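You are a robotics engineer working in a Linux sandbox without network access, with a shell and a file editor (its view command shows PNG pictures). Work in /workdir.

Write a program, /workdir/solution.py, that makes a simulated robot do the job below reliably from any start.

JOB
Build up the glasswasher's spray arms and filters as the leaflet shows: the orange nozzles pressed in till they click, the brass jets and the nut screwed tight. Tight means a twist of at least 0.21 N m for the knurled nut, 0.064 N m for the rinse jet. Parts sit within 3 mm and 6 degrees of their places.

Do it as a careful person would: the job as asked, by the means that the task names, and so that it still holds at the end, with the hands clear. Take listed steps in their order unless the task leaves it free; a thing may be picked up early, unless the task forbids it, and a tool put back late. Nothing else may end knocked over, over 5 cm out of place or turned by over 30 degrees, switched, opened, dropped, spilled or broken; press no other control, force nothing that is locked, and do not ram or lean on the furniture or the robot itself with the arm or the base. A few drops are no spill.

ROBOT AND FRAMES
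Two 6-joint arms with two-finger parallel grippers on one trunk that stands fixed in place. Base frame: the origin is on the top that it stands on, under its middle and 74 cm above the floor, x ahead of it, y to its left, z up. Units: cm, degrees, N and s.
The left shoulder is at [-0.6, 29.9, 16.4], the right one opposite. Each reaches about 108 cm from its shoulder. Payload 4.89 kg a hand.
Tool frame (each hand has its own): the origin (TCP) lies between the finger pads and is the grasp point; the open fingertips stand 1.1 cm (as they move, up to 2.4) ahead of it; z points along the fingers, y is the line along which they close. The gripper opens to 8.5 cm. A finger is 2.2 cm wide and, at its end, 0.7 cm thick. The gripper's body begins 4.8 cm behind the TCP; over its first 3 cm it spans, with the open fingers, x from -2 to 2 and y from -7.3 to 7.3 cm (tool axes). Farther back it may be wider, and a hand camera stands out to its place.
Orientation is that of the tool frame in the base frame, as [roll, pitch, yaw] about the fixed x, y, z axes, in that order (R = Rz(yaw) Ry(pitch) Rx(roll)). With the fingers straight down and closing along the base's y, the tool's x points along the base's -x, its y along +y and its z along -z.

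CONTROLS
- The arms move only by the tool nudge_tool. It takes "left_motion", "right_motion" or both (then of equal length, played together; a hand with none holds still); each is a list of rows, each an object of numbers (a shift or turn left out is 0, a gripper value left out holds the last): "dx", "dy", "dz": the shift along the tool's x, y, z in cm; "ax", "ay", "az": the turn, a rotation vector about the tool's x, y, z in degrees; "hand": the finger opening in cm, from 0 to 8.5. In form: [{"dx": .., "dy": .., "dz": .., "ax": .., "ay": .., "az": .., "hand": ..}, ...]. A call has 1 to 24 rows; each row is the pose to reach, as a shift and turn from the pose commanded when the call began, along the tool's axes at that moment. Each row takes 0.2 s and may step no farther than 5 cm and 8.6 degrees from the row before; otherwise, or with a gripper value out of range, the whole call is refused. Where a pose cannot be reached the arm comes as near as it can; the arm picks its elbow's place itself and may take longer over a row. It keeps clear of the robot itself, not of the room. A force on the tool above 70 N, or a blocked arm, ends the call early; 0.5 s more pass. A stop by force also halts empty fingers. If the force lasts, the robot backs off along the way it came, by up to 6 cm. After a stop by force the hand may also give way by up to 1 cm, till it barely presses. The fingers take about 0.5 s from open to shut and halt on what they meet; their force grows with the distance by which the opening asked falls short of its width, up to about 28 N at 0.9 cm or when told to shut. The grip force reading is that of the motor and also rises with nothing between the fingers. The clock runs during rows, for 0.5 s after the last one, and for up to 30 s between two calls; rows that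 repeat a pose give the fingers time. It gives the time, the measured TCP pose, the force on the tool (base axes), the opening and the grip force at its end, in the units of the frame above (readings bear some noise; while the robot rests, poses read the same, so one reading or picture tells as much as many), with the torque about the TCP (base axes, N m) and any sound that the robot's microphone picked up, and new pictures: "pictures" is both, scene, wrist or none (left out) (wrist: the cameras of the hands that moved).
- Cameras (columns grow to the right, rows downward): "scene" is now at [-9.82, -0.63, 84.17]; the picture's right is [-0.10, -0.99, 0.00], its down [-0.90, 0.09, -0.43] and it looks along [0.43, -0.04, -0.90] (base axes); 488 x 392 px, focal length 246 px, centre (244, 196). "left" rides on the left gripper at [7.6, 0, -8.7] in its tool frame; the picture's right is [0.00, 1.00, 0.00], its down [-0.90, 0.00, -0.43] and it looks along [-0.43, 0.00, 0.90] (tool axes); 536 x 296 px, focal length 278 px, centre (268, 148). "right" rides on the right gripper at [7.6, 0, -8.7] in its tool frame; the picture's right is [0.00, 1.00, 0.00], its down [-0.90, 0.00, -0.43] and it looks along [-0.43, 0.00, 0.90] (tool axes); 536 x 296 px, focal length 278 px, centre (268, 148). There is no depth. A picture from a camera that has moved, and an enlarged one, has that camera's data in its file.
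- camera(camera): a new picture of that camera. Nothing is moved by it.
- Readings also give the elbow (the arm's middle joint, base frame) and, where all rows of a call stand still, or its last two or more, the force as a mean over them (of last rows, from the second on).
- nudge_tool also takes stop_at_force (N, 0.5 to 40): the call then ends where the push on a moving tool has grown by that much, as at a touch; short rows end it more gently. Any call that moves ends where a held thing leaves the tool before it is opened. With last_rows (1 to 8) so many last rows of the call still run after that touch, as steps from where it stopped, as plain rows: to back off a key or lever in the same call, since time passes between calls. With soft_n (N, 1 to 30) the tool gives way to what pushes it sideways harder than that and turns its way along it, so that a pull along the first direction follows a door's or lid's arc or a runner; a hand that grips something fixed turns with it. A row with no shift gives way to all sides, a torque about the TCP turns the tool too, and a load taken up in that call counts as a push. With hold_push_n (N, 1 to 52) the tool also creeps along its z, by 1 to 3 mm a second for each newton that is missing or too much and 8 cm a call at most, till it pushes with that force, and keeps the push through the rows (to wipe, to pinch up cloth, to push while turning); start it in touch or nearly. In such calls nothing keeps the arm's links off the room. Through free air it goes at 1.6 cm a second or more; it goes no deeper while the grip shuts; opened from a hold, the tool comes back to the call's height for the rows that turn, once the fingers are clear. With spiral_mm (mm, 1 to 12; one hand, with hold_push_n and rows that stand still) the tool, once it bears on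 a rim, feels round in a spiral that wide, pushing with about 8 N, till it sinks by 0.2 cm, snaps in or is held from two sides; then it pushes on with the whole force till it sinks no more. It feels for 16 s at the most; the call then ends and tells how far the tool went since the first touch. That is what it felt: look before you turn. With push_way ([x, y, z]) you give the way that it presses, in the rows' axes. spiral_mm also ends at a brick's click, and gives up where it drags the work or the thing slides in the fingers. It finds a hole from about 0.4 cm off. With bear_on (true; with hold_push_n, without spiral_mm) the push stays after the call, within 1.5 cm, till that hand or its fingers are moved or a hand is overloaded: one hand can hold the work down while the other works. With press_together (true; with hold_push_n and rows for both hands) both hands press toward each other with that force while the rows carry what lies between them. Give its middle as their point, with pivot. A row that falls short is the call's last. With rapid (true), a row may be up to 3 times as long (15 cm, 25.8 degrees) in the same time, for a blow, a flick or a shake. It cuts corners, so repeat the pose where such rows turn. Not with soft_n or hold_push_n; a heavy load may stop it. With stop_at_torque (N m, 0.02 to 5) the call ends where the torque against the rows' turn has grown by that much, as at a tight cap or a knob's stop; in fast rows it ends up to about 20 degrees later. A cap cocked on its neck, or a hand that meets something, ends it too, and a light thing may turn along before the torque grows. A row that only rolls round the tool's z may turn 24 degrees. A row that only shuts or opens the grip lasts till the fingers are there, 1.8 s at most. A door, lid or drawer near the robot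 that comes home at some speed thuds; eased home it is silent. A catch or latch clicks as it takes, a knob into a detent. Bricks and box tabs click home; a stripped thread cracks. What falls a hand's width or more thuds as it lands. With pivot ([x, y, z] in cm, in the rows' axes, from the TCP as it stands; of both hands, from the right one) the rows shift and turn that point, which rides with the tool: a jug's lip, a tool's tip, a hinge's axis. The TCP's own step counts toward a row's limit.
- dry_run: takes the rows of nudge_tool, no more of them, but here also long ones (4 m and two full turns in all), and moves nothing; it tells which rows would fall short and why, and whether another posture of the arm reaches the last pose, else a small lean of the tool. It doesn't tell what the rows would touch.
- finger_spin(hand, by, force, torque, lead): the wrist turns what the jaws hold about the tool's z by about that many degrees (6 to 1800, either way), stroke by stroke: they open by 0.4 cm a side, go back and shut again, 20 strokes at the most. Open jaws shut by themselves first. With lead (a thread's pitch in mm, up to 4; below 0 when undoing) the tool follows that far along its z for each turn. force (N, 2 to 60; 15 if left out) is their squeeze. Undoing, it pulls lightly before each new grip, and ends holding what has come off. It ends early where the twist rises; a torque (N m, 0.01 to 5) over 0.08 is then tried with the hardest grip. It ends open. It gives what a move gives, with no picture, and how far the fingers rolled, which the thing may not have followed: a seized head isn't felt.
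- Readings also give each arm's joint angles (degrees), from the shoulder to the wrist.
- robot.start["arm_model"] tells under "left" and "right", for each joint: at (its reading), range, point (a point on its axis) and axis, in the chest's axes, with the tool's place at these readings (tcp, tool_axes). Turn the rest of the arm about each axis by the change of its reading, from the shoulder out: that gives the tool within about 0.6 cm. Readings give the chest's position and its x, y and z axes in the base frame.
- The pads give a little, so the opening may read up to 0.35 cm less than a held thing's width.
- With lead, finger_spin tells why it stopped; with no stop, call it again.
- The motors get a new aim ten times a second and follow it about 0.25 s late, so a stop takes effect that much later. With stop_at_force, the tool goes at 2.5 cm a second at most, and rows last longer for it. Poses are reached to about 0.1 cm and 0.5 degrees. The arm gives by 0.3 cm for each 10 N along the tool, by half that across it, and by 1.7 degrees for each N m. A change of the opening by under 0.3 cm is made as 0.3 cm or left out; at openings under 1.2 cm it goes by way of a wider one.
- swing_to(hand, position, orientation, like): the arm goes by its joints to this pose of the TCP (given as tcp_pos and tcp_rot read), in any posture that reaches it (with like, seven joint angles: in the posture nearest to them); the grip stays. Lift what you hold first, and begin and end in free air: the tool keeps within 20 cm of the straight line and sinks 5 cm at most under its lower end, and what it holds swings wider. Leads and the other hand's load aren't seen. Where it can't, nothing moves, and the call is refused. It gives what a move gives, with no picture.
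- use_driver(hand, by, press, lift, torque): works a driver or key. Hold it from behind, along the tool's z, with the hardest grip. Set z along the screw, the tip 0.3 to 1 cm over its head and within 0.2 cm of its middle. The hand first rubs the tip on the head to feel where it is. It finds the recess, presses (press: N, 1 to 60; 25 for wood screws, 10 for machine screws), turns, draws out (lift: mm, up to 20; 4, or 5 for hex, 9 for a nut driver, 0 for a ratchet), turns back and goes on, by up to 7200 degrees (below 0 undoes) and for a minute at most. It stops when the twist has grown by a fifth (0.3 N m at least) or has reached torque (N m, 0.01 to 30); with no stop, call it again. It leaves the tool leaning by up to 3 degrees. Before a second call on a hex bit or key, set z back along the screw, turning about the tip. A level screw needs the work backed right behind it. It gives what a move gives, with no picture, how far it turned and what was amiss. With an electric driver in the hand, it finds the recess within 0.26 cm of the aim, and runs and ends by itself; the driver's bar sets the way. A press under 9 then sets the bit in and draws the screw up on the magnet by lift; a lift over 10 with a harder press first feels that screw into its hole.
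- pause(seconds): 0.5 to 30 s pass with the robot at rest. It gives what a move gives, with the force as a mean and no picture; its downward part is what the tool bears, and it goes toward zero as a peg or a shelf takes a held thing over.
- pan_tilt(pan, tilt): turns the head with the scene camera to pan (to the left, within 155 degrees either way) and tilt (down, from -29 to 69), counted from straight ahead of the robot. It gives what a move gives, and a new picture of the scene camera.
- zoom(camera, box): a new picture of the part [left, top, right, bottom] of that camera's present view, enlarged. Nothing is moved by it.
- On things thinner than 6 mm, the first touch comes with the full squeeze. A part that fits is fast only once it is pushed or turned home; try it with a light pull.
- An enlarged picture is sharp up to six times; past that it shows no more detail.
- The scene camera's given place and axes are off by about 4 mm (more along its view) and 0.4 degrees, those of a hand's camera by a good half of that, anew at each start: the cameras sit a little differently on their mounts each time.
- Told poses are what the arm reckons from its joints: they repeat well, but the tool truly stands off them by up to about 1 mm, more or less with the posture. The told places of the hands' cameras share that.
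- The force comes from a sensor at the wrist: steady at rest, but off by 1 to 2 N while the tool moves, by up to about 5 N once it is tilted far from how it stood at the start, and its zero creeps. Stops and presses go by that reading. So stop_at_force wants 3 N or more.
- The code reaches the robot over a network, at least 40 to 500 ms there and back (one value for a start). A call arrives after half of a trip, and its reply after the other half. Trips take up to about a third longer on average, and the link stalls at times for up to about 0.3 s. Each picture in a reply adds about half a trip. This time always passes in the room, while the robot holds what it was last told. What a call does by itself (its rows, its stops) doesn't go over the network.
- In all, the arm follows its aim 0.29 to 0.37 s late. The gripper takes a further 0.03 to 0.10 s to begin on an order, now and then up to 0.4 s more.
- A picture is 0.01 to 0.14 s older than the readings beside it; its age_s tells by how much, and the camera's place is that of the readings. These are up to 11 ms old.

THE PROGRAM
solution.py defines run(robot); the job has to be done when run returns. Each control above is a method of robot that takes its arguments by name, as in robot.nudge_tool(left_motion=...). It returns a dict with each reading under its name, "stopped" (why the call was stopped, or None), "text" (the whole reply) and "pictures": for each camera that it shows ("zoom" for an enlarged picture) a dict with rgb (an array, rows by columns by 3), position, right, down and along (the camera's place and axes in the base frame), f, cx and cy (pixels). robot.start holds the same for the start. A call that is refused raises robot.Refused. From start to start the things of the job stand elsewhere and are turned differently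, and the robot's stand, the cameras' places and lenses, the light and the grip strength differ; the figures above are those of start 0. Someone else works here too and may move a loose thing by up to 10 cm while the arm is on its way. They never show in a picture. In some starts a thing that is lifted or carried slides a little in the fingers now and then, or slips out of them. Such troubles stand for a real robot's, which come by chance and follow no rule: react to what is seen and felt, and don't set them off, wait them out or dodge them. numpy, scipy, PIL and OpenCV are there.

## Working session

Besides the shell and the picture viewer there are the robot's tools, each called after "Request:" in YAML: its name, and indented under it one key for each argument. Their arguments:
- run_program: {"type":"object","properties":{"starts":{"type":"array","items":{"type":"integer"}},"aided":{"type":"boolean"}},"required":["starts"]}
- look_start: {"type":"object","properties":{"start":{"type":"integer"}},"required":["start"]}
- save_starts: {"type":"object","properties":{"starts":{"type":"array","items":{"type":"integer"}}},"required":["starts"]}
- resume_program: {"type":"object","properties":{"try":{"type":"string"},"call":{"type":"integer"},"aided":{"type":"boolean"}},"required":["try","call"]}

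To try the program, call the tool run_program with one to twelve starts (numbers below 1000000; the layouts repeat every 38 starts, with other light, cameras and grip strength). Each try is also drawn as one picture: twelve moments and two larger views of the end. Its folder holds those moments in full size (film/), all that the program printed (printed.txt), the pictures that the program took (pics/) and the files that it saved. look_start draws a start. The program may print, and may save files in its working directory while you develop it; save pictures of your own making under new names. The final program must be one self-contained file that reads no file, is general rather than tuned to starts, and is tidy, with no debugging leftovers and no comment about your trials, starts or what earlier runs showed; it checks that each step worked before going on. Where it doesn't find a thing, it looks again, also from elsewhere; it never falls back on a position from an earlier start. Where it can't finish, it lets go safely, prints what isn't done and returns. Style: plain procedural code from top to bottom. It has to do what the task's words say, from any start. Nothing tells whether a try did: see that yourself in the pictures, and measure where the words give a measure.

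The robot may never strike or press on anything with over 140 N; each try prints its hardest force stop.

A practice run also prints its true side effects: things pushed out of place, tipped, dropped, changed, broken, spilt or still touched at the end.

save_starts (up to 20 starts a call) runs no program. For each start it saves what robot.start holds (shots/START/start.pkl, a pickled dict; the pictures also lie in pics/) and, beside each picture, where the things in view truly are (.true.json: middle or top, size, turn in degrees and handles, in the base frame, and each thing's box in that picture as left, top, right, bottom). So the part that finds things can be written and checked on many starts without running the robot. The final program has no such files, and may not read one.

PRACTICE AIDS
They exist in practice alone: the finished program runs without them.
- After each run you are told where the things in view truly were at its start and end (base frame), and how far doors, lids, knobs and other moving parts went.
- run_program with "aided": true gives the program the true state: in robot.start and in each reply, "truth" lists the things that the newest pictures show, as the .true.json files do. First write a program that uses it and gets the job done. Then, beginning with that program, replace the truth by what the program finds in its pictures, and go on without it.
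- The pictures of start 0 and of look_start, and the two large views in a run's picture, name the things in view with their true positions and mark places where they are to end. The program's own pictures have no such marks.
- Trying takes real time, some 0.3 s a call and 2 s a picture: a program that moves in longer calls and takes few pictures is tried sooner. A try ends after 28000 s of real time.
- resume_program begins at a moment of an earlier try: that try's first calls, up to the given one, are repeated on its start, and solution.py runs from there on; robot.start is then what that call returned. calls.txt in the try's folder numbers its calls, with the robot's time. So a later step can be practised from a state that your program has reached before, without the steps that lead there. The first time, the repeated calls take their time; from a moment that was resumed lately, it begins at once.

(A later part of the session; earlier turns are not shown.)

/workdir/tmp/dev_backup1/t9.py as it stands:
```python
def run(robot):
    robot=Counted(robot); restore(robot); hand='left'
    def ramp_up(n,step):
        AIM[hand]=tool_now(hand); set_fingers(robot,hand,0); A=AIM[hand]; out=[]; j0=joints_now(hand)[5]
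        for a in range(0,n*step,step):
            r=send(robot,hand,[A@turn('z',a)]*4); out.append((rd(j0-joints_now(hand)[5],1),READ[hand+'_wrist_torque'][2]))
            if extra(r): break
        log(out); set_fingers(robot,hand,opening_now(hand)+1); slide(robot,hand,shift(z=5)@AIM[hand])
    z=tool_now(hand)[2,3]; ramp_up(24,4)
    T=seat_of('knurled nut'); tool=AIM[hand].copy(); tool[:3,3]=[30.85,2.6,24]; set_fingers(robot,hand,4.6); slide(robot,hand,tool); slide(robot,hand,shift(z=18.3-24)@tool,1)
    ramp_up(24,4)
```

```bash
cd /workdir; cat dev/p6_plan.py; cat dev/dbg.py dev/t8.py dev/vis.py dev/last.py
```

```text
# ---------------------------------------------------------------- choosing grips

# kind -> half width, the heights between which it is gripped, and how low fingers may reach at its place
GRIPS = {"overflow pipe": (1.2, 0.2, 8.8, 5.0), "filter cup": (2.4, 0.3, 3.8, 2.0), "fine sieve": (0.65, 0.8, 4.05, 2.8),
         "bearing ring": (2.1, 0, 1.0, 0.2), "wash arm": (1.5, 0, 2.4, 0.2), "wash nozzle": (0.8, 0, 1.22, 0.25),
         "spacer sleeve": (1.645, 0, 2.2, 0.4), "rinse arm": (1.2, 0, 2.0, 0.2), "thrust washer": (1.4, 0, 1.0, 0.2),
         "knurled nut": (1.56, 0.63, 1.82, 0.6), "rinse jet": (0.87, 0, 1.28, 0.25)}

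# name -> what takes it, its pose there, and how far over that it meets the rim and is free to move sideways
SEATS = {"overflow pipe": ("plate", shift(*PIPE_SEAT, PLATE_TOP - 1.6), 1.6, 1.6),
         "filter cup": ("plate", shift(*CUP_SEAT, PLATE_TOP - 1.6), 1.6, 1.6),
         "fine sieve": ("filter cup", shift(z=0.4), 3.4, 3.4)}
for part, height, spin in (("bearing ring", HUB_TOP, 0), ("wash arm", 6.4, 90), ("spacer sleeve", 8.8, 0),
                           ("rinse arm", 11.0, 0), ("thrust washer", SQUARE_TOP, 0), ("knurled nut", 14.0, 0)):
    rim = SQUARE_TOP if height < SQUARE_TOP else THREAD_TOP
    SEATS[part] = "plate", shift(z=height) @ turn("z", spin), rim - height, THREAD_TOP - height
for part, arm, depth in (("wash nozzle", "wash arm", 0.9), ("rinse jet", "rinse arm", 0.5)):
    for number, hole in enumerate(sorted(SHAPES[arm]["holes"], key=abs), 1):
        SEATS["%s %d" % (part, number)] = arm, shift(hole, 0, SHAPES[arm]["thick"]), depth, depth

# kind -> how far over its place it comes to bear before it is pressed or screwed home
PROUD = {"wash nozzle": 0.3, "knurled nut": 0.75, "rinse jet": 0.34}

# kind -> the twist to which it is screwed in, and the twist that it then has to withstand, in N m
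THREADS = {"knurled nut": (0.3, 0.25), "rinse jet": (0.1, 0.085)}
PITCH = 0.125


def seat_of(name):
    return WORLD[SEATS[name][0]]["pose"] @ SEATS[name][1]


def grips(kind, tilt):
    """Places on a part for the middle of the fingertips' edge at one tilt of the tool, and how poor each is."""
    _, low, high, _ = GRIPS[kind]
    x, z = np.meshgrid(np.arange(-15, 16) / 10, np.arange(low - 1.5, high + 1.5, 0.05))
    edges = np.c_[x.ravel(), np.zeros(x.size), z.ravel()]
    wall = (np.linspace((0, 0, low), (0, 0, high), 40)[:, None] - edges) @ downward(0, tilt)[:3, :3]
    touch = ramp(np.abs(wall[..., 0]), 1.1, 0.7) * ramp(wall[..., 2], 0, -0.3) * ramp(wall[..., 2], -3.2, -2.9)
    span = touch.mean(0) * (high - low)
    centre = (wall * touch[..., None]).sum(0) / (touch.sum(0)[:, None] + 1e-6)
    poor = (3 * ramp(span, min(high - low, 2.2), 0) + 0.4 * np.abs(centre[:, 0]) + 0.1 * np.abs(centre[:, 2] + 1)
            + 0.03 * np.abs(edges[:, 2] - (low + high) / 2))
    return edges[span > 0.3], poor[span > 0.3]


def lowest_corner(pose, edges, tilt, half_width):
    """How low the fingertips reach for each of these grips on a part at a pose."""
    rises = np.abs((pose @ downward(0, tilt))[2, :2])
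    return carry(pose, edges)[:, 2] - rises @ (1.1, half_width + 1.0)


def ways_to_hold(name, lean):
    """Grips across a part that suit both where it lies and the lean at which it is to be set down.

    The lean is None for its place. Each way has a cost, the part's pose as gripped, the tool's pose on it,
    the width between the fingers and the part's pose as it is to rest.
    """
    kind, pose = WORLD[name]["kind"], WORLD[name]["pose"]
    half_width, _, _, lowest = GRIPS[kind]
    round_ = "tubes" in SHAPES[kind]
    if round_:
        pose = pose @ turn("z", heading(-pose[2, :2]))
    bottom = place_of(WORLD[name])[2] - carry(resting(kind, 0, lean_of(pose)), middle_of(kind))[2]
    steepest = 65 if lean is not None else 0 if kind in THREADS else 30
    for tilt in range(-170, 181, 10):
        last_slant = abs(abs(tilt) - (lean or 0))
        if last_slant > steepest:
            continue
        edges, poor = grips(kind, tilt)
        rest = np.eye(4) if lean is None else resting(kind, 0, np.copysign(lean, tilt))
        suits = lowest_corner(rest, edges, tilt, half_width) > (lowest if lean is None else 0.2) - 0.01
        if lean is None and kind in THREADS:
            suits &= edges[:, 0] == 0
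        for spin in range(0, 360, 15 if round_ else 180):
            spun = pose @ turn("z", spin)
            way = spun @ downward(0, tilt)
            slant = 180 - lean_of(way)
            if slant > 65:
                continue
            heights = lowest_corner(spun, edges, tilt, half_width) - bottom
            fitting = [np.where(suits & (heights > rise), poor, np.inf) for rise in (0.19, 0.6, 1.1, 1.5)]
            for best in {costs.argmin() for costs in fitting if costs.min() < np.inf}:
                cost = poor[best] + (slant / 50) ** 2 + (last_slant / (25 if lean is None else 50)) ** 2 + abs(way[2, 1])
                grip = shift(*edges[best]) @ downward(0, tilt) @ shift(z=-fingertip(2 * half_width))
                yield dict(cost=cost, pose=spun, grip=grip, width=2 * half_width, rest=rest)


def ways_to_shift(name):
    """Grips from above on any two sides of a part, good enough to move it into the open as it lies."""
    kind, pose, middle = WORLD[name]["kind"], WORLD[name]["pose"], place_of(WORLD[name])
    points = carry(pose, part_balls(kind)[:, :3])
    foot = np.r_[middle[:2], points[:, 2].min()]
    low = max(0.25, middle[2] - foot[2] - 1.0)
    for yaw in range(0, 360, 15):
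        across = (points - foot) @ downward(yaw)[:3, 1]
        oblique = abs(np.sin(2 * np.arcsin(np.clip(pose[:3, 2] @ downward(yaw)[:3, 1], -1, 1))))
        for tilt, aside, rise in itertools.product((0, -15, 15), (0, -0.6, 0.6), (0, 0.3)):
            edge = foot + (0, 0, low + rise + 1.1 * abs(np.sin(np.radians(tilt))))
            if np.ptp(across) < 7.2 and edge[2] < middle[2] - 0.15:
                tool = (shift(*edge) @ downward(yaw, tilt)
                        @ shift(aside, (across.min() + across.max()) / 2, -fingertip(np.ptp(across))))
                yield dict(cost=1.5 * oblique + np.ptp(across) / 2 + abs(tilt) / 15 + 2 * abs(aside) + 3 * rise, pose=pose,
                           grip=inverse(pose) @ tool, width=np.ptp(across), rest=shift(*-foot) @ pose)


def awkwardness(hand, tool, width, spare, heights, pack):
    """How cramped the hand is as it opens and shuts at a pose, backs off and rises; infinite where it can't."""
    opened, shut = hand_balls(width + spare), hand_balls(width)
    checks = [(tool, opened), (tool, shut)] + [(tool @ shift(z=-back), opened) for back in (5, 2.5, 1)]
    checks += [(shift(z=height) @ tool, shut) for height in heights]
    if any(clearance(hand, pose, balls, pack) < 0.03 for pose, balls in checks):
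        return np.inf
    q = joints_for(hand, tool)
    to_limits = np.minimum(q - JOINT_LOW, JOINT_HIGH - q)
    balls = moved_balls(tool, opened)
    strays = np.array([(x * far, y * far, 0) for far in (0.3, 0.8) for x, y in ((1, 0), (0, 1), (-1, 0), (0, -1))])
    gaps = distances((balls[:, :3] + strays[:, None]).reshape(-1, 3), pack).reshape(len(strays), -1) - balls[:, 3]
    return 0.4 * (gaps.min(1) < 0).sum() + abs(q[5]) / 300 + 2 * ramp(to_limits, 15, 0).sum()


def free_spots(name):
    """Level places with room round them to set a part down, as (cost, point), the best first."""
    kind, pack = WORLD[name]["kind"], obstacles("left", without=[name])
    size = {"overflow pipe": 5.0, "wash arm": 12.0, "rinse arm": 12.0}.get(kind, SHAPES[kind]["radius"] + 0.8)
    around = np.array([(np.cos(a), np.sin(a), 0) for a in np.arange(12) * np.pi / 6])
    if "holes" in SHAPES[kind]:
        footprint = np.array([(x, y, 0) for x in np.linspace(-size, size, 13) for y in (-2.2, 0, 2.2)])
    else:
        footprint = np.concatenate([around * far for far in np.linspace(0, size, 4)])
    surroundings = np.concatenate([around * far for far in (3.0, 4.0, 5.5)])
    spots = []
    for x in np.arange(18.0, 45, 1.5):
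        for y in np.arange(-42.0, 42, 1.5):
            spot = np.array([x, y, floor_at((x, y, 0))])
            gaps = distances(np.r_[footprint, surroundings] + spot + (0, 0, 0.5), pack)
            if spot[2] < PLATE_TOP and np.abs(gaps[:len(footprint)] - 0.5).max() < 0.1:
                cost = 0.15 * (gaps < 0.4).sum() + length(spot - place_of(WORLD[name])) / 40 + abs(x - 30) / 30
                spots.append((cost + unrest(name), spot))
    chosen = []
    for cost, spot in sorted(spots, key=lambda pair: pair[0]):
        if len(chosen) < 8 and all(length(spot - other) > 5 for _, other in chosen):
            chosen.append((cost, spot))
    return chosen


def best_release(hand, name, way, spots, packs):
    """The least awkward pose for a held part on one of these spots, or with none at its place, as (cost, pose)."""
    kind = WORLD[name]["kind"]
    spins = range(0, 360, 15 if "tubes" in SHAPES[kind] else 180)
    if spots is None:
        free = SEATS[name][3]
        heights, goals = (free / 2, free, free + 3), [(0, seat_of(name) @ turn("z", spin)) for spin in spins]
    else:
        heights = (3,)
        goals = [(cost, shift(*spot) @ turn("z", spin) @ way["rest"]) for cost, spot in spots for spin in spins]
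    best = (np.inf, None)
    for cost, pose in goals:
        if cost < best[0]:
            cost += awkwardness(hand, pose @ way["grip"], way["width"], 0.5, heights, packs[hand]) + unrest(name)
        if cost < best[0] and abs(lean_of(pose) - 90) < 35:
            next_grip = shift(*carry(pose, middle_of(kind))) @ downward(heading(-pose[:3, 2]), 30) @ shift(z=-2.5)
            cost += min(awkwardness(either, next_grip, 2 * GRIPS[kind][0], 1.2, (), packs[either]) for either in SIDE)
        if cost < best[0]:
            best = cost, pose
    return best


def best_move(name, ways, spots):
    """The cheapest of these ways, completed by the hand, the fingers' spare opening and the part's goal; or None."""
    packs = {hand: obstacles(hand, without=[name]) for hand in SIDE}
    best, releases = dict(cost=np.inf), {}
    for way, hand in itertools.product(sorted(ways, key=lambda one: one["cost"]), SIDE):
        for spare, penalty in ((1.2, 0), (0.6, 1)):
            cost = way["cost"] + penalty + unrest(name)
            if cost < best["cost"]:
                cost += awkwardness(hand, way["pose"] @ way["grip"], way["width"], spare, (3,), packs[hand])
            if cost < best["cost"]:
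                key = hand, way["grip"].round(2).tobytes()
                if key not in releases:
                    releases[key] = best_release(hand, name, way, spots, packs)
                if cost + releases[key][0] < best["cost"]:
                    best = dict(way, cost=cost + releases[key][0], hand=hand, spare=spare, goal=releases[key][1],
                                final=spots is None)
    return best if "hand" in best else None


def plan_move(name, to_place):
    """How to take a part to its place, or else a step nearer: upright, on its side or just into the open."""
    move = to_place and best_move(name, ways_to_hold(name, None), None)
    spots = [] if move else free_spots(name)
    move = move or best_move(name, ways_to_hold(name, 0), spots)
    if "tubes" in SHAPES[PARTS[name]]:
        if lean_of(WORLD[name]["pose"]) > 125:
            move = move or best_move(name, ways_to_hold(name, 115), spots)
        move = move or best_move(name, ways_to_shift(name), spots)
    return move
import builtins, pickle, time, json
def log(*a):
    builtins.print('[%.0f]'%READ.get('clock',0),*a,file=open('log.txt','a'))
def rd(x,n=2): return np.round(np.asarray(x,float),n).tolist()
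def trace(hand,poses,opening,options,reply):
    ex=[l for l in extra(reply) if 'the commanded pose now lies' not in l]
    if ex or (reply['stopped'] and 'as much as was asked' not in reply['stopped']): log('   send',hand,len(poses),opening,options,'|',(reply['stopped'] or '')[:90],ex)
def keep(name,obj):
    def small(o):
        if isinstance(o,dict): return {k:(np.clip(v,0,255).astype('u1') if k=='rgb' and o.get('camera')!='scene' else v.astype('f2') if k=='rgb' else small(v)) for k,v in o.items() if k not in('cache',)}
        if isinstance(o,list): return [small(v) for v in o]
        return o
    pickle.dump(small(obj),open(name+'.pkl','wb'))
STATE=None; CALLS=[0]; TRUTH={}
class Counted:
    def __init__(s,r): s.r=r; s.start=r.start; s.Refused=r.Refused
    def __getattr__(s,n):
        def call(**k):
            CALLS[0]+=1; out=getattr(s.r,n)(**k)
            if 'truth' in out: TRUTH['now']=out['truth']
            if n in('finger_spin',): log('   ',n,k,extra(out))
            return out
        return call
def extra(reply): return [l for l in reply['text'].split('\n') if not l.startswith(('left_','right_','chest','head','clock','left joints','right joints'))]
def checkpoint(tag):
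    log('== CHECKPOINT',CALLS[0],tag)
    wide={h:dict(v,rgb=np.zeros(v['rgb'].shape[:2]+(0,),'f4'),cache={}) for h,v in READ['wide'].items()}
    pickle.dump(dict(WORLD=WORLD,LENS=LENS,AIM=AIM,HELD=HELD,TRIES=TRIES,SEATED=SEATED,DONE=DONE,ASKED=ASKED,wide=wide,calls=CALLS[0],READ={k:v for k,v in READ.items() if k.startswith(('left','right'))}),open('state_%d.pkl'%CALLS[0],'wb'))
def restore(robot):
    if STATE is None: return False
    import base64; S=pickle.loads(base64.b64decode(STATE))
    if isinstance(S['SEATED'],set): S['DONE']=set(S['SEATED']); S['SEATED']={n:shift() for n in S['SEATED']}; S['ASKED']={h:0. if h in S['HELD'] else 8.5 for h in SIDE}
    for k in('WORLD','LENS','AIM','HELD','TRIES','READ','SEATED','DONE','ASKED'): globals()[k].update(S[k])
    note(robot.start); READ['wide']=S['wide']; CALLS[0]=S['calls']; return True
def truth_of(kind,near):
    T=[t for t in TRUTH.get('now',[]) if t['name']==kind]
    if not T: return None
    t=min(T,key=lambda t:length(t['centre']-near)); return t['centre'],t['tilt'],t['yaw']
def keepfit(views,kind,pose,spread,reach,blockers,best):
    if best[1]<.7 and 'clock' in READ: keep('fit_%04d'%READ['clock'],dict(views=views,kind=kind,pose=pose,spread=spread,reach=reach,blockers=blockers,best=best[0],lens=LENS))
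def run(robot):
    robot=Counted(robot)
    if not restore(robot):
        begin(robot)
        if not persist(robot,"plate",first_survey): return
        log({n:rd(w['pose'][:3,3],1) for n,w in WORLD.items() if n not in PARTS},'missing',[n for n in PARTS if n not in WORLD]); checkpoint('survey')
    for name in ORDER:
        if name in DONE: continue
        if not persist(robot,name,fit_part,name): print('NOT DONE',name); return
        checkpoint(name)
    persist(robot,'review',review); finish(robot); log('END',[n for n in PARTS if n not in DONE])
import sys,glob,os
os.chdir('/workdir')
for f in ('p1_model','dbg','p2_motion','p3_camera','p4_vision','p5_find'):
    if os.path.exists('dev/%s.py'%f): exec(compile(open('dev/%s.py'%f).read(),f,'exec'))
from PIL import Image
def log(*a): pass
def big(o):
    if isinstance(o,dict): return {k:(v.astype('f4') if k=='rgb' else big(v)) for k,v in o.items()}
    if isinstance(o,list): return [big(v) for v in o]
    return o
def loadp(f): return big(pickle.load(open(f,'rb')))
def data(s): return loadp('runs/015_start%d/data.pkl'%s)
STARTS=[0,3,5,6,7,8,11,13,16,17]
def tr(D,name): return [t for t in D['truth'] if t['name']==name]
def overlay(view,items,k=1,crop=None,gamma=1):
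    im=(np.clip(view['rgb']/255,0,1)**gamma*255).astype('u1'); im=cv2.resize(im,None,fx=k,fy=k,interpolation=cv2.INTER_CUBIC)
    for kind,pose in items:
        _,px,n,fl=seen_edges(view,kind,pose,view.get('blockers',[]))
        for p,f in zip(px,fl): cv2.circle(im,tuple(np.rint(((p+.5)*k-.5)*16).astype(int).tolist()),14,(0,255,0) if f else (255,0,255),-1,cv2.LINE_AA,4)
    return im
def sheet(ims,cols,name='tmp/m.png',scale=1):
    h=max(i.shape[0] for i in ims); w=max(i.shape[1] for i in ims); R=(len(ims)+cols-1)//cols
    W=np.zeros((h*R,w*cols,3),'u1')
    for k,i in enumerate(ims): W[k//cols*h:k//cols*h+i.shape[0],k%cols*w:k%cols*w+i.shape[1]]=i
    if scale!=1: W=cv2.resize(W,None,fx=scale,fy=scale,interpolation=cv2.INTER_AREA)
    Image.fromarray(W).save(name)
def whole_of(s,sc):
    f=sorted(glob.glob('runs/015_start%d/pics/*scene.png'%s))[-1]
    return dict(rgb=np.array(Image.open(f).convert('RGB'),'f4'),told=sc['told'],camera='scene',f=sc['f']/6,centre=np.array([243.5,195.5]))
def pic(run,n,cam):
    f=glob.glob('runs/%s*/pics/%03d_*.png'%(run,n))[0]; j=json.load(open(f[:-4]+'.json')); j['rgb']=np.array(Image.open(f).convert('RGB'))
    return as_view(j,cam)
def state(f):
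    S=pickle.load(open(f,'rb'))
    for k in('WORLD','LENS','AIM','HELD','TRIES','READ','SEATED','DONE'): globals()[k].clear(); globals()[k].update(S.get(k,()))
    return S
class Replay:
    """serves saved scene pictures of a run, starting at the nth whole scene picture"""
    def __init__(s,run,nth):
        fs=sorted(glob.glob('runs/%s/pics/*.png'%run),key=lambda f:int(f.split('/')[-1].split('_')[0])); i=[k for k,f in enumerate(fs) if f.endswith('_scene.png') and not f.split('/')[-1].startswith('000')][nth]; s.fs=fs[i:]
    def nxt(s):
        f=s.fs.pop(0); j=json.load(open(f[:-4]+'.json')); j['rgb']=np.array(Image.open(f).convert('RGB')); return j
    def pan_tilt(s,**k): return dict(pictures=dict(scene=s.nxt()))
    def zoom(s,**k): return dict(pictures=dict(zoom=s.nxt()))
def mosaic(run,nth):
    global park; p=park; park=lambda *a:None; v=overview(Replay(run,nth)); park=p; return v
import sys,glob,numpy as np
from PIL import Image
d=sys.argv[1]; fs=sorted(glob.glob('/workdir/runs/%s*/pics/*.png'%d))
sel=eval('fs[%s]'%sys.argv[2]) if ':' in sys.argv[2] else [f for f in fs if int(f.split('/')[-1].split('_')[0]) in eval('[%s]'%sys.argv[2])]
cols=int(sys.argv[3]) if len(sys.argv)>3 else 3; sc=float(sys.argv[4]) if len(sys.argv)>4 else 1
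ims=[Image.open(f).convert('RGB') for f in sel]; w=max(i.width for i in ims); h=max(i.height for i in ims)
W=Image.new('RGB',(w*cols,h*((len(ims)+cols-1)//cols)))
for k,i in enumerate(ims): W.paste(i,(k%cols*w,k//cols*h))
W.resize((int(W.width*sc),int(W.height*sc)),Image.LANCZOS).save('/workdir/tmp/m.png'); print([f.split('/')[-1] for f in sel])
```

```bash
cd /workdir; cat dev/p7_job.py
```

```text
# ---------------------------------------------------------------- looking closely

def size_of(kind):
    shape = SHAPES[kind]
    return 12.3 if "holes" in shape else np.hypot(shape["radius"], (shape["high"] - shape["low"]) / 2)


def reseat():
    for name in SEATS:
        if name in SEATED:
            WORLD[name] = dict(kind=PARTS[name], pose=seat_of(name) @ SEATED[name])


def calibrate_hand(robot, hand):
    """Find how a hand's camera sits on its mount, from the plate seen all round; gives the plate's pose."""
    point, views = carry(WORLD["plate"]["pose"], (0, 0, 7)), []
    for yaw, tilt in ((-150, 0), (-90, 10), (-30, -25), (0, 15), (30, 0), (90, -10), (150, 0)):
        tool = looking_at(point, yaw + 10 * unrest("plate"), tilt, 26)
        if clearance(hand, tool, hand_balls(8.5), obstacles(hand)) > 1:
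            travel(robot, hand, tool)
            views.append(close_up(robot, hand, point, 12))
    if len(views) < 3:
        raise Setback("there is no room to look at the plate")
    plate = dict(kind="plate", pose=fit(views, "plate", WORLD["plate"]["pose"], [0.6, 0.6, 0, 0, 0, 1], 1.5)[0])
    calibrate(views, [(plate, [0.5, 0.5, 0.03, 0.03, 0.03, 1])])
    if fit(views, "plate", plate["pose"], [0.1, 0.1, 0, 0, 0, 0.1], 0)[1] < 0.4:
        raise Setback("the pictures of the plate don't agree")
    return plate["pose"]


def first_survey(robot):
    """Find the board, the leaflet and the plate, correct all three cameras on the plate, and find the parts."""
    LENS.clear()
    view = overview(robot)
    find_board(view)
    find_leaflet(view)
    find_plate(view)
    left, right = (calibrate_hand(robot, hand) for hand in SIDE)
    if length(left[:3, 3] - right[:3, 3]) > 0.5:
        raise Setback("the two hands don't agree on where the plate is")
    WORLD["plate"]["pose"] = left @ from_twist(to_twist(inverse(left) @ right) / 2)
    calibrate([view], [(WORLD["plate"], [0.01] * 6), (WORLD["board"], [1, 1, 0.03, 0.03, 0.03, 1])])
    find_leaflet(view)
    assign(view, list(PARTS))


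def survey_again(robot, suspect):
    """Find the plate and the loose parts anew; what the head can't see is taken to lie where it lay."""
    view = overview(robot)
    fitted = [solid for name in SEATED for solid in placed(SHAPES[PARTS[name]]["solids"], WORLD[name]["pose"])]
    pose, match = best_fit([view], "plate", WORLD["plate"]["pose"], [0.4, 0.4, 0, 0, 0, 1], 1.0, fitted)
    log("survey plate", rd(to_twist(inverse(WORLD["plate"]["pose"]) @ pose)), rd(match))  #D
    if match < 0.5:
        find_plate(view)
    elif length(pose[:3, 3] - WORLD["plate"]["pose"][:3, 3]) > 0.3:
        WORLD["plate"]["pose"] = pose
    reseat()
    loose = [name for name in PARTS if name not in SEATED]
    before = [WORLD[name] for name in loose if name in WORLD and name != suspect]
    if loose:
        assign(view, loose)
    for thing in before:
        missing = [name for name in loose if name not in WORLD and PARTS[name] == thing["kind"]]
        if missing and all(length(place_of(thing) - place_of(WORLD[name])) > 1.3 for name in PARTS if name in WORLD):
            WORLD[missing[0]] = thing
    log("survey", {n: rd(place_of(WORLD[n]), 1) + [rd(WORLD[n].get("match", 0))] if n in WORLD else None for n in loose})  #D


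def search(robot, name):
    """Take a known part of the same kind, or else look over the table with the hands' cameras."""
    for other in PARTS:
        if PARTS[other] == PARTS[name] and other in WORLD and other not in SEATED:
            WORLD[name] = WORLD.pop(other)
            return
    for x, y in itertools.product((13, 28, 43, 55), (0, -15, 15, -30, 30, -45, 45)):
        point = np.array([x, y, floor_at((x, y, 0))], float)
        for view in look_round(robot, point, 11, 27):
            assign(view, [name], (point, 11))
            if name in WORLD:
                return
    raise Setback("the %s is nowhere to be seen" % PARTS[name])


def locate(robot, name, hand=None):
    """Measure a loose part from two sides, if possible with this hand."""
    kind, point = PARTS[name], place_of(WORLD[name])
    views = list(look_round(robot, point, size_of(kind) + 1.2, 18 + size_of(kind) / 2, name, hand))
    if not views:
        raise Setback("there is no room to look at the %s" % kind)
    pose, match = measure(views, name)
    log("located", name, rd(carry(pose, middle_of(kind))), rd(lean_of(pose)), rd(match))  #D
    if match < 0.7: keep("loc_%04d" % READ["clock"], dict(views=views, name=name, world=WORLD, lens=LENS))  #D
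    if match < 0.55:
        REFUTED.append((kind, point))
        raise Setback("the %s is not where it was" % kind)
    WORLD[name]["pose"] = pose


def look_again(robot, hand, name):
    """A part's pose as the hand sees it from where it is."""
    thing = WORLD[name]
    kind, pose, point = thing["kind"], thing["pose"], place_of(thing)
    view = close_up(robot, hand, point, size_of(kind) + 0.8)
    spread = on_the_level(pose, 0.2, 1.0 if "holes" in SHAPES[kind] else 3.0)
    pose, match = best_fit([view], kind, pose, spread + np.r_[[0.02] * 3, 0.3, 0.3, 0], 0.5, neighbours(name, point))
    log("again", rd(to_twist(inverse(thing["pose"]) @ pose)), rd(match))  #D
    if match < 0.55:
        raise Setback("the %s has moved" % kind)
    return pose


def check_hold(robot, hand):
    """Measure how the held part sits in the fingers; tells whether it was plainly seen."""
    name, in_hand = HELD[hand]
    kind, pose = PARTS[name], tool_now(hand) @ in_hand
    view = close_up(robot, hand, carry(pose, middle_of(kind)), min(size_of(kind), 6.0) + 0.8)
    for slack in (1, 2.5):
        spread = [0.3 * slack, 0.12, 0.2 * slack, 1, 5 * slack, 0.5 * ("holes" in SHAPES[kind])]
        seen, match = best_fit([view], kind, pose, spread, 0.7 * slack)
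        log("hold", rd(to_twist(inverse(pose) @ seen)), rd(match))  #D
        if match > 0.55:
            HELD[hand] = name, inverse(tool_now(hand)) @ seen
            return True
    return False


def refit(views, name, point, spread, reach):
    """Fit the plate, or a part on it, anew."""
    thing, blockers = WORLD[name], neighbours(name, point, 16)
    for hand, (held, in_hand) in HELD.items():
        blockers += placed(SHAPES[PARTS[held]]["solids"], tool_now(hand) @ in_hand)
    pose, match = best_fit(views, thing["kind"], thing["pose"], spread, reach, blockers)
    log("refit", name, rd(carry(pose @ inverse(thing["pose"]), point) - point, 3), rd(to_twist(inverse(thing["pose"]) @ pose)[3:]), rd(match))  #D
    if match < 0.45:
        raise Setback("the %s is not where it was" % thing["kind"])
    thing["pose"] = pose
    if "holes" in SHAPES[thing["kind"]]:
        SEATED[name] = turn("z", heading((inverse(seat_of(name)) @ pose)[:3, 0]))


def check_seat(robot, hand, name):
    """Measure the thing that takes a part: first as a whole, then close round the part's place."""
    carrier, _, rim, _ = SEATS[name]
    mouth = (0, 0, rim + SHAPES[PARTS[name]]["low"])
    point = carry(seat_of(name), mouth)
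    view = close_up(robot, hand, point, 12)
    refit([view], "plate", point, [0.4, 0.4, 0, 0, 0, 0.5], 1.0)
    reseat()
    loose = carrier != "plate"
    if loose:
        refit([view], carrier, point, [0.15, 0.15, 0.05, 0.5, 0.5, 1.5], 0.6)
    point = carry(seat_of(name), mouth)
    view = close_up(robot, hand, point, 3.2)
    refit([view], carrier, point, [0.15, 0.15, 0.02 * loose, 0.1 * loose, 0.1 * loose, 0.1], 0.35)


def seen_in_place(robot, hand, name):
    """Whether the hand's camera shows a part where it is taken to sit."""
    kind, pose, point = PARTS[name], WORLD[name]["pose"], place_of(WORLD[name])
    view = close_up(robot, hand, point, min(size_of(kind), 6.0) + 1.0)
    spread = [0.15, 0.15, 0.05, 1, 1, 1.0 * ("holes" in SHAPES[kind])]
    seen, match = best_fit([view], kind, pose, spread, 0.4, neighbours(name, point))
    off = to_twist(inverse(pose) @ seen)
    log("in place?", name, rd(off), rd(match))  #D
    return match > 0.5 and length(off[:3]) < 0.4 and length(off[3:]) < 5


# ---------------------------------------------------------------- picking up and setting down

def close_on(robot, hand, tool, width, kind):
    """Feel the last bit of the way to a grip, and shut the fingers."""
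    slide(robot, hand, tool @ shift(z=-2.5), 1.5)
    if feel_toward(robot, hand, tool, 5, 0.25):
        raise Setback("the fingers met something on the way to the %s" % kind)
    set_fingers(robot, hand, width - 1.5)
    if not grips_something(hand):
        raise Setback("the fingers missed the %s" % kind)


def lift_clear(robot, hand):
    """Raise the held part straight up, off the spindle or out of a recess if it is there."""
    name, in_hand = HELD[hand]
    rise = 3.0
    if SEATS[name][0] in WORLD:
        off = (tool_now(hand) @ in_hand - seat_of(name))[:3, 3]
        if length(off[:2]) < 2.5:
            rise = max(rise, SEATS[name][3] + 2 - off[2])
    if feel_toward(robot, hand, shift(z=rise) @ AIM[hand], 18, 0.45):
        let_go(robot, hand)
        raise Setback("the %s is held fast" % PARTS[name])


def pick_up(robot, name, move):
    hand, width = move["hand"], move["width"]
    log("PLAN", name, hand, "final" if move["final"] else rd(move["goal"][:3, 3]), "lean", rd(lean_of(move["goal"]), 0), "slant", rd(180 - lean_of(move["pose"] @ move["grip"]), 0), rd(180 - lean_of(move["goal"] @ move["grip"]), 0), "spare", move["spare"], "cost", rd(move["cost"]))  #D
    set_fingers(robot, hand, width + move["spare"])
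    travel(robot, hand, move["pose"] @ move["grip"] @ shift(z=-5))
    WORLD[name]["pose"] = look_again(robot, hand, name) @ inverse(WORLD[name]["pose"]) @ move["pose"]
    close_on(robot, hand, WORLD[name]["pose"] @ move["grip"], width, PARTS[name])
    HELD[hand] = name, inverse(move["grip"])
    lift_clear(robot, hand)


def let_go(robot, hand):
    name, in_hand = HELD.pop(hand)
    WORLD[name]["pose"] = tool_now(hand) @ in_hand
    set_fingers(robot, hand, opening_now(hand) + 0.7)
    slide(robot, hand, AIM[hand] @ shift(z=-5), 0.5)


def set_down(robot, hand, goal):
    travel(robot, hand, shift(z=3) @ goal @ inverse(HELD[hand][1]))
    planned = goal @ inverse(HELD[hand][1])
    if lean_of(goal) < 1:
        check_hold(robot, hand)
    tool = goal @ inverse(HELD[hand][1])
    if angle(tool[:3, 2], planned[:3, 2]) > 12:
        tool = planned
    slide(robot, hand, shift(z=2.5) @ tool, 0.8)
    if not feel_toward(robot, hand, shift(z=0.5) @ tool, 4, 0.2):
        feel_toward(robot, hand, shift(z=-0.5) @ tool, 3, 0.06)
    log("set down", rd(tool_now(hand)[2, 3] - tool[2, 3]))  #D
    let_go(robot, hand)


def make_room(robot, name):
    """Move the nearest loose part that can be gripped away from one that can't."""
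    point = place_of(WORLD[name])
    gaps = {other: distances(point[None], packed(placed(SHAPES[PARTS[other]]["solids"], WORLD[other]["pose"])))[0]
            for other in PARTS if other in WORLD and other != name and other not in SEATED}
    for other in sorted(gaps, key=lambda one: gaps[one] + 2 * unrest(name)):
        if gaps[other] < 9:
            locate(robot, other)
            move = plan_move(other, False)
            if move:
                pick_up(robot, other, move)
                return set_down(robot, move["hand"], move["goal"])
    raise Setback("there is no room to grip the %s" % PARTS[name])


# ---------------------------------------------------------------- putting a part in its place

def beside(hand, name, tool):
    """A free pose near one over a part's place, from which the camera sees that place past the fingers."""
    balls, pack = carried_balls(hand, opening_now(hand)), obstacles(hand)
    level = turn("z", heading(tool[:3, 1]) - 90)
    offsets = [(2.5, y, 2.5) for y in (4.5, -4.5)] * ("holes" in SHAPES[PARTS[name]])
    offsets = offsets or [(size_of(PARTS[name]) / 2 + 0.5, y, z) for z in (2.5, 4, 6) for y in (0, 2, -2)]
    options = [shift(*carry(level, offset)) @ tool for offset in offsets]
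    return max(options, key=lambda pose: min(1.0, clearance(hand, pose, balls, pack)) + unrest(name) / 4)


def lower(robot, hand, name, tool):
    """Lower a held part toward its place, giving way and feeling round where it sticks; tells whether it went in."""
    kind, rim = PARTS[name], SEATS[name][2]
    enough = min(PROUD.get(kind, 0) + 0.25, (PROUD.get(kind, 0) + rim) / 2)
    height, felt_round = np.inf, False
    for _ in range(8):
        for low, step in ((rim + 0.3, 0.2), (rim - 0.6, 0.06), (0.3, 0.25), (-0.8, 0.06)):
            drop = AIM[hand][2, 3] - tool[2, 3] - low
            if drop > 0.15 and feel_toward(robot, hand, shift(z=-drop) @ AIM[hand], 3 if kind in THREADS else 6, step):
                break
        before, height = height, tool_now(hand)[2, 3] - tool[2, 3]
        log("  at", rd(tool_now(hand)[:3, 3] - tool[:3, 3], 3), READ[hand + "_wrist_force"])  #D
        if height < enough:
            return height > -0.6
        if before - height < 0.1:
            if felt_round:
                break
            felt_round = True
            send(robot, hand, [AIM[hand]] * 2, hold_push_n=8, spiral_mm=3, push_way=(-AIM[hand][2, :3]).tolist())
    return False


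def thread_holds(robot, hand):
    """Tell by a light pull whether the held part's thread has taken."""
    height = tool_now(hand)[2, 3]
    stopped = feel_toward(robot, hand, shift(z=0.6) @ AIM[hand], 4, 0.06)
    log("  thread taken", stopped, rd(tool_now(hand)[2, 3] - height), READ[hand + "_wrist_force"])  #D
    return stopped and tool_now(hand)[2, 3] - height < 0.25


def insert(robot, hand, goal):
    """Bring the held part into its place; a nozzle is pressed in and a thread is started before it is let go."""
    name, snaps = HELD[hand][0], len(HEARD)
    kind, free, spin = PARTS[name], SEATS[name][3], inverse(seat_of(name)) @ goal
    for _ in range(3):
        travel(robot, hand, beside(hand, name, shift(z=free) @ seat_of(name) @ spin @ inverse(HELD[hand][1])))
        if not check_hold(robot, hand):
            raise Setback("the %s is askew in the fingers" % kind)
        check_seat(robot, hand, name)
        tool = seat_of(name) @ spin @ inverse(HELD[hand][1])
        if clearance(hand, shift(z=0.1) @ tool, hand_balls(opening_now(hand)), obstacles(hand)) < 0:
            raise Setback("the %s has slid too far in the fingers" % kind)
        slide(robot, hand, shift(z=free + 2) @ tool, 1.5)
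        line_up(robot, hand, shift(z=free + 0.3) @ tool, carry(HELD[hand][1], (0, 0, SHAPES[kind]["low"])))
        if lower(robot, hand, name, tool) and (kind not in THREADS or thread_holds(robot, hand)):
            break
        lift_clear(robot, hand)
    else:
        raise Setback("the %s won't go in" % kind)
    if kind == "wash nozzle" and len(HEARD) == snaps:
        press_till_snap(robot, hand)
    SEATED[name] = shift(z=0 if kind == "wash nozzle" and len(HEARD) > snaps else PROUD.get(kind, 0))
    let_go(robot, hand)
    reseat()
    if not seen_in_place(robot, hand, name):
        del SEATED[name]
        raise Setback("the %s is not seen in its place" % kind)


def press_till_snap(robot, hand):
    """Press down in small steps till a snap is heard or the push is firm; tells whether it snapped."""
    start, snaps, rest = AIM[hand], len(HEARD), READ[hand + "_wrist_force"][2]
    for depth in np.arange(0.3, 1.9, 0.15):
        send(robot, hand, [shift(z=-depth) @ start] * 2)
        if len(HEARD) > snaps or READ[hand + "_wrist_force"][2] - rest > 24:
            break
    log("  pressed", rd(depth), rd(tool_now(hand)[:3, 3] - start[:3, 3]), READ[hand + "_wrist_force"], len(HEARD) - snaps)  #D
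    slide(robot, hand, shift(z=0.1) @ tool_now(hand))
    return len(HEARD) > snaps


# ---------------------------------------------------------------- making parts fast

def come_over(robot, name, tips, width, sweep_=0):
    """Bring the better placed hand over a point for its fingertips, with room to turn; gives the hand and its goal."""
    options = []
    for hand, yaw in itertools.product(SIDE, range(0, 360, 15 if "tubes" in SHAPES[PARTS[name]] else 180)):
        tool, pack = tips @ downward(yaw) @ shift(z=-fingertip(width)), obstacles(hand, without=[name])
        cost = awkwardness(hand, tool, width, 1.6, (), pack) + unrest(name) + length(tool[:3, 3] - AIM[hand][:3, 3]) / 50
        if cost < np.inf:
            turned = [tool @ turn("z", a) for a in np.linspace(-sweep_, sweep_, 9)]
            cost += sum(clearance(hand, pose, hand_balls(width + 1.6), pack) < 0.03 for pose in turned)
            options.append((cost, hand, tool))
    if not options:
        raise Setback("there is no room over the %s" % PARTS[name])
    _, hand, tool = min(options, key=lambda option: option[0])
    set_fingers(robot, hand, width + 1.6)
    travel(robot, hand, tool @ shift(z=-5))
    return hand, tool


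def press_home(robot, name):
    """Press on a nozzle with shut fingertips till it snaps in or is felt to be home."""
    hand, tool = come_over(robot, name, seat_of(name) @ shift(z=SHAPES[PARTS[name]]["high"]), 0)
    tool = shift(*(look_again(robot, hand, name) - WORLD[name]["pose"])[:2, 3]) @ tool
    set_fingers(robot, hand, 0)
    slide(robot, hand, shift(z=1.5) @ tool, 1.5)
    touched = feel_toward(robot, hand, shift(z=-0.6) @ tool, 4, 0.08)
    home = touched and (press_till_snap(robot, hand) or tool_now(hand)[2, 3] - tool[2, 3] < 0.15)
    log("  press home", touched, home, rd(tool_now(hand)[2, 3] - tool[2, 3]))  #D
    slide(robot, hand, shift(z=5) @ tool, 1.0)
    if not home:
        raise Setback("a nozzle did not click in")
    SEATED[name] = shift()


def withstands(robot, hand, twist):
    """Grip what lies between the fingers and twist it by degrees; tells whether it holds against that twist."""
    start, width, rest = AIM[hand], opening_now(hand), READ[hand + "_wrist_torque"][2]
    set_fingers(robot, hand, 0)
    for degrees in np.arange(1.0, 24, 1.0):
        send(robot, hand, [start @ turn("z", degrees)] * 3)
        reached = READ[hand + "_wrist_torque"][2] - rest
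        if reached >= twist:
            break
    log("  twist", degrees, rd(reached), "rest", rest)  #D
    set_fingers(robot, hand, width)
    return reached >= twist


def screw_home(robot, name):
    """Screw a started part in till the twist rises, and check its depth and that it is tight."""
    kind, half_width, lowest = PARTS[name], GRIPS[PARTS[name]][0], GRIPS[PARTS[name]][3]
    hand, tool = come_over(robot, name, seat_of(name) @ shift(z=lowest), 2 * half_width, 100)
    tool = shift(*(look_again(robot, hand, name) - WORLD[name]["pose"])[:2, 3]) @ tool
    slide(robot, hand, shift(z=SEATED[name][2, 3] + 2) @ tool, 1.5)
    if feel_toward(robot, hand, SEATED[name] @ tool, 5, 0.25):
        raise Setback("the fingers met something on the way to the %s" % kind)
    for _ in range(4):
        turns = np.clip(SEATED[name][2, 3] / PITCH + 1, 1, 5)
        reply = note(robot.finger_spin(hand=hand, by=float(360 * turns), lead=10 * PITCH, torque=THREADS[kind][0]))
        resync(hand)
        height = AIM[hand][2, 3] - tool[2, 3]
        log("  spun", rd(AIM[hand][:3, 3] - tool[:3, 3]), rd(joints_now(hand)[5]), READ[hand + "_wrist_force"])  #D
        SEATED[name] = shift(z=max(0, height))
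        if height < 0:
            slide(robot, hand, shift(z=-height) @ AIM[hand])
        if reply["stopped"] and height < 0.3 and withstands(robot, hand, THREADS[kind][1]):
            SEATED[name] = shift()
            break
    else:
        raise Setback("the %s did not come tight" % kind)
    slide(robot, hand, AIM[hand] @ shift(z=-5), 1.0)


def straighten(robot, name):
    """Pinch an arm near its end, so that it turns within its play to where the leaflet shows it."""
    end = max((9, -9), key=lambda x: -carry(seat_of(name), (x, 0, 0))[0])
    width = 2 * GRIPS[PARTS[name]][0]
    hand, tool = come_over(robot, name, seat_of(name) @ shift(end, 0, 0.3), width)
    close_on(robot, hand, tool, width, PARTS[name])
    set_fingers(robot, hand, width + 1.6)
    slide(robot, hand, AIM[hand] @ shift(z=-5), 1.0)


# ---------------------------------------------------------------- the job

def height_in_place(name):
    """How far over its place a part sits, if it is in it; else None."""
    off = inverse(seat_of(name)) @ WORLD[name]["pose"]
    turned = "holes" in SHAPES[PARTS[name]] and abs(off[1, 0]) > 0.1
    if length(off[:2, 3]) < 0.4 and lean_of(off) < 5 and off[2, 3] < PROUD.get(PARTS[name], 0) + 0.25 and not turned:
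        return max(0.01, off[2, 3]) if PARTS[name] in PROUD else 0.0
    return None


def bring(robot, name):
    """Make one move that brings a part nearer to its place."""
    if name not in WORLD:
        search(robot, name)
    move = plan_move(name, True)
    locate(robot, name, move and move["hand"])
    if height_in_place(name) is not None:
        SEATED[name] = shift(z=height_in_place(name))
        return reseat()
    move = plan_move(name, True)
    if not move:
        return make_room(robot, name)
    pick_up(robot, name, move)
    (insert if move["final"] else set_down)(robot, move["hand"], move["goal"])


def fit_part(robot, name):
    for _ in range(6):
        if name not in SEATED:
            bring(robot, name)
    if name not in SEATED:
        raise Setback("the %s could not be brought to its place" % PARTS[name])
    if PARTS[name] in THREADS:
        screw_home(robot, name)
    elif SEATED[name][2, 3]:
        press_home(robot, name)
    reseat()
    DONE.add(name)


def free_hands(robot):
    """After a setback, set down what is still held and draw both hands back."""
    for hand in SIDE:
        if hand in HELD and not grips_something(hand):
            name, in_hand = HELD.pop(hand)
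            WORLD[name]["pose"] = AIM[hand] @ in_hand
        if hand in HELD:
            name, in_hand = HELD[hand]
            lift_clear(robot, hand)
            pose = WORLD[name]["pose"]
            foot = np.r_[pose[:2, 3], carry(pose, part_balls(PARTS[name])[:, :3])[:, 2].min()]
            rest = shift(*-foot) @ pose if "tubes" in SHAPES[PARTS[name]] else np.eye(4)
            way = dict(grip=inverse(in_hand), width=opening_now(hand), rest=rest)
            goal = best_release(hand, name, way, free_spots(name), {one: obstacles(one) for one in SIDE})[1]
            set_down(robot, hand, pose if goal is None else goal)
        elif AIM[hand][2, 3] < 25:
            if grips_something(hand):
                set_fingers(robot, hand, opening_now(hand) + 0.7)
            back = AIM[hand] @ shift(z=-4)
            feel_toward(robot, hand, back if joints_for(hand, back) is not None else shift(z=4) @ AIM[hand], 15, 0.45)


def recover(robot, name):
    """Free the hands and find everything anew; a part last had near its place is first looked for there."""
    free_hands(robot)
    near = (name in WORLD and name in PARTS and name not in SEATED
            and length((WORLD[name]["pose"] - seat_of(name))[:2, 3]) < 2)
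    survey_again(robot, name)
    if near:
        elsewhere = WORLD.get(name)
        for height in (PROUD.get(PARTS[name], 0), SEATS[name][2]):
            WORLD[name] = dict(kind=PARTS[name], pose=seat_of(name) @ shift(z=height))
            try:
                return locate(robot, name)
            except Setback:
                del WORLD[name]
        if elsewhere:
            WORLD[name] = elsewhere


def persist(robot, name, step, *arguments):
    """Do a step, putting things in order and trying afresh after each setback; tells whether it was done."""
    upset = False
    for _ in range(10):
        try:
            if upset:
                recover(robot, name) if "plate" in WORLD and name != "plate" else free_hands(robot)
                upset = False
            step(robot, *arguments)
            return True
        except (Setback, robot.Refused) as setback:
            print("%s: %s" % (name, setback))
            log("SETBACK", name, setback)  #D
            TRIES[name], upset = TRIES.get(name, 0) + 1, True
    return False


def review(robot):
    """Look over the finished work: set the arms straight, and note which parts are not seen in their places."""
    for _ in range(4):
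        point = carry(WORLD["plate"]["pose"], (0, 0, 8))
        views = list(look_round(robot, point, 14, 28))
        refit(views, "plate", point, [0.4, 0.4, 0, 0, 0, 0.5], 1.0)
        reseat()
        askew = []
        for arm in ("wash arm", "rinse arm"):
            refit(views, arm, point, [0.15, 0.15, 0.05, 0.5, 0.5, 1.5], 0.6)
            askew += [arm] * int(abs(heading(SEATED[arm][:3, 0])) > 0.6)
        reseat()
        if not askew:
            break
        for arm in askew:
            straighten(robot, arm)
    unseen = [name for name in PARTS if name not in COVERED]
    for view in look_round(robot, point, 14, 28):
        unseen = [name for name in unseen if not seen_in_place(robot, view["camera"], name)]
    for name in unseen:
        del SEATED[name]
        DONE.remove(name)


def begin(robot):
    note(robot.start)
    READ["wide"] = {hand: as_view(robot.start["pictures"][hand], hand) for hand in SIDE}
    for hand in SIDE:
        AIM[hand], ASKED[hand] = tool_now(hand), opening_now(hand)
        slide(robot, hand, shift(z=max(0, 45 - AIM[hand][2, 3])) @ AIM[hand])


def finish(robot):
    for hand in SIDE:
        park(robot, hand)


COVERED = ("bearing ring", "spacer sleeve", "thrust washer")
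ORDER = (["overflow pipe", "filter cup", "fine sieve", "bearing ring", "wash arm"]
         + ["wash nozzle %d" % i for i in range(1, 7)] + ["spacer sleeve", "rinse arm", "thrust washer", "knurled nut"]
         + ["rinse jet %d" % i for i in range(1, 5)])
```

```bash
cd /workdir; cat dev/t9.py; ls runs | tail -30; ls tmp | head -80
```

```text
def run(robot):
    robot=Counted(robot); restore(robot); name='wash nozzle 1'; SEATS[name]=SEATS['wash nozzle 5']; hand='right'; kind=PARTS[name]; free=.9
    import builtins
    quiet=lambda *a:None; L=globals()['log']
    for yaw in (0,90):
      for off in ((0,0),(.08,0),(-.08,0),(.16,0),(0,-.16),(.24,0),(0,.24),(-.24,0)):
        globals()['log']=quiet
        spin=inverse(seat_of(name))@shift(*seat_of(name)[:3,3])@turn('z',yaw)
        travel(robot, hand, beside(hand, name, shift(z=free) @ seat_of(name) @ spin @ inverse(HELD[hand][1])))
        h0=HELD[hand][1]; check_hold(robot,hand); check_seat(robot,hand,name)
        tool = seat_of(name) @ spin @shift(*off)@ inverse(HELD[hand][1]); tip=carry(HELD[hand][1],(0,0,-.9))
        slide(robot, hand, shift(z=free + 2) @ tool, 1.5); line_up(robot, hand, shift(z=free + 0.3) @ tool, tip)
        A=AIM[hand]; F0=np.array(READ[hand+'_wrist_force']); R=(seat_of(name)@spin)[:3,:3]; out=[]
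        miss=R.T@(carry(tool_now(hand),tip)-carry(tool,tip))
        for d in np.arange(.3,1.6,.15):
            H=HELD[hand][1]; send(robot,hand,[shift(z=-d)@A@H@turn('z',a)@inverse(H) for a in(6,12,6,0,-6,-12,-6,0,0,0)]); F=R.T@(READ[hand+'_wrist_force']-F0); out.append('%.2f:%.1f'%(tool_now(hand)[2,3]-tool[2,3],F[2]))
            if F[2]>8.5 or HEARD: break
        up=feel_toward(robot,hand,A,3,.1)
        L(yaw,off,'dhold',rd(to_twist(inverse(h0)@HELD[hand][1])[[0,2,4]]),'arm',rd(heading(SEATED['wash arm'][:3,0]),1),'miss',rd(miss[:2]),' '.join(out),'F',rd(F[:2],1),'up',up,HEARD)
        if HEARD: return
        feel_toward(robot,hand,shift(z=2)@A,15,.3)
011_start0
012_start0
013_start0
014_start0
015_start0
015_start11
015_start13
015_start16
015_start17
015_start3
015_start5
015_start6
015_start7
015_start8
016_start0
017_start0
018_start0
019_start0
020_start0
021_start0
022_start0
023_start0
023_start16
023_start3
023_start7
024_start0
025_start0
026_start0
027_start0
028_start0
1.txt
2.txt
a.png
a.py
b.png
b.py
c.py
dev_backup1
k.py
lay.py
m.png
m1.py
m2.py
m6.png
m7.png
o0.png
o11.png
o13.png
o16.png
o17.png
o3.png
o5.png
o6.png
o7.png
o8.png
p.py
parts.pkl
plate.pkl
s.pkl
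s0.png
s1.png
s2.png
s3.png
world0.pkl
world11.pkl
world13.pkl
world16.pkl
world17.pkl
world3.pkl
world5.pkl
world6.pkl
world7.pkl
world8.pkl
```

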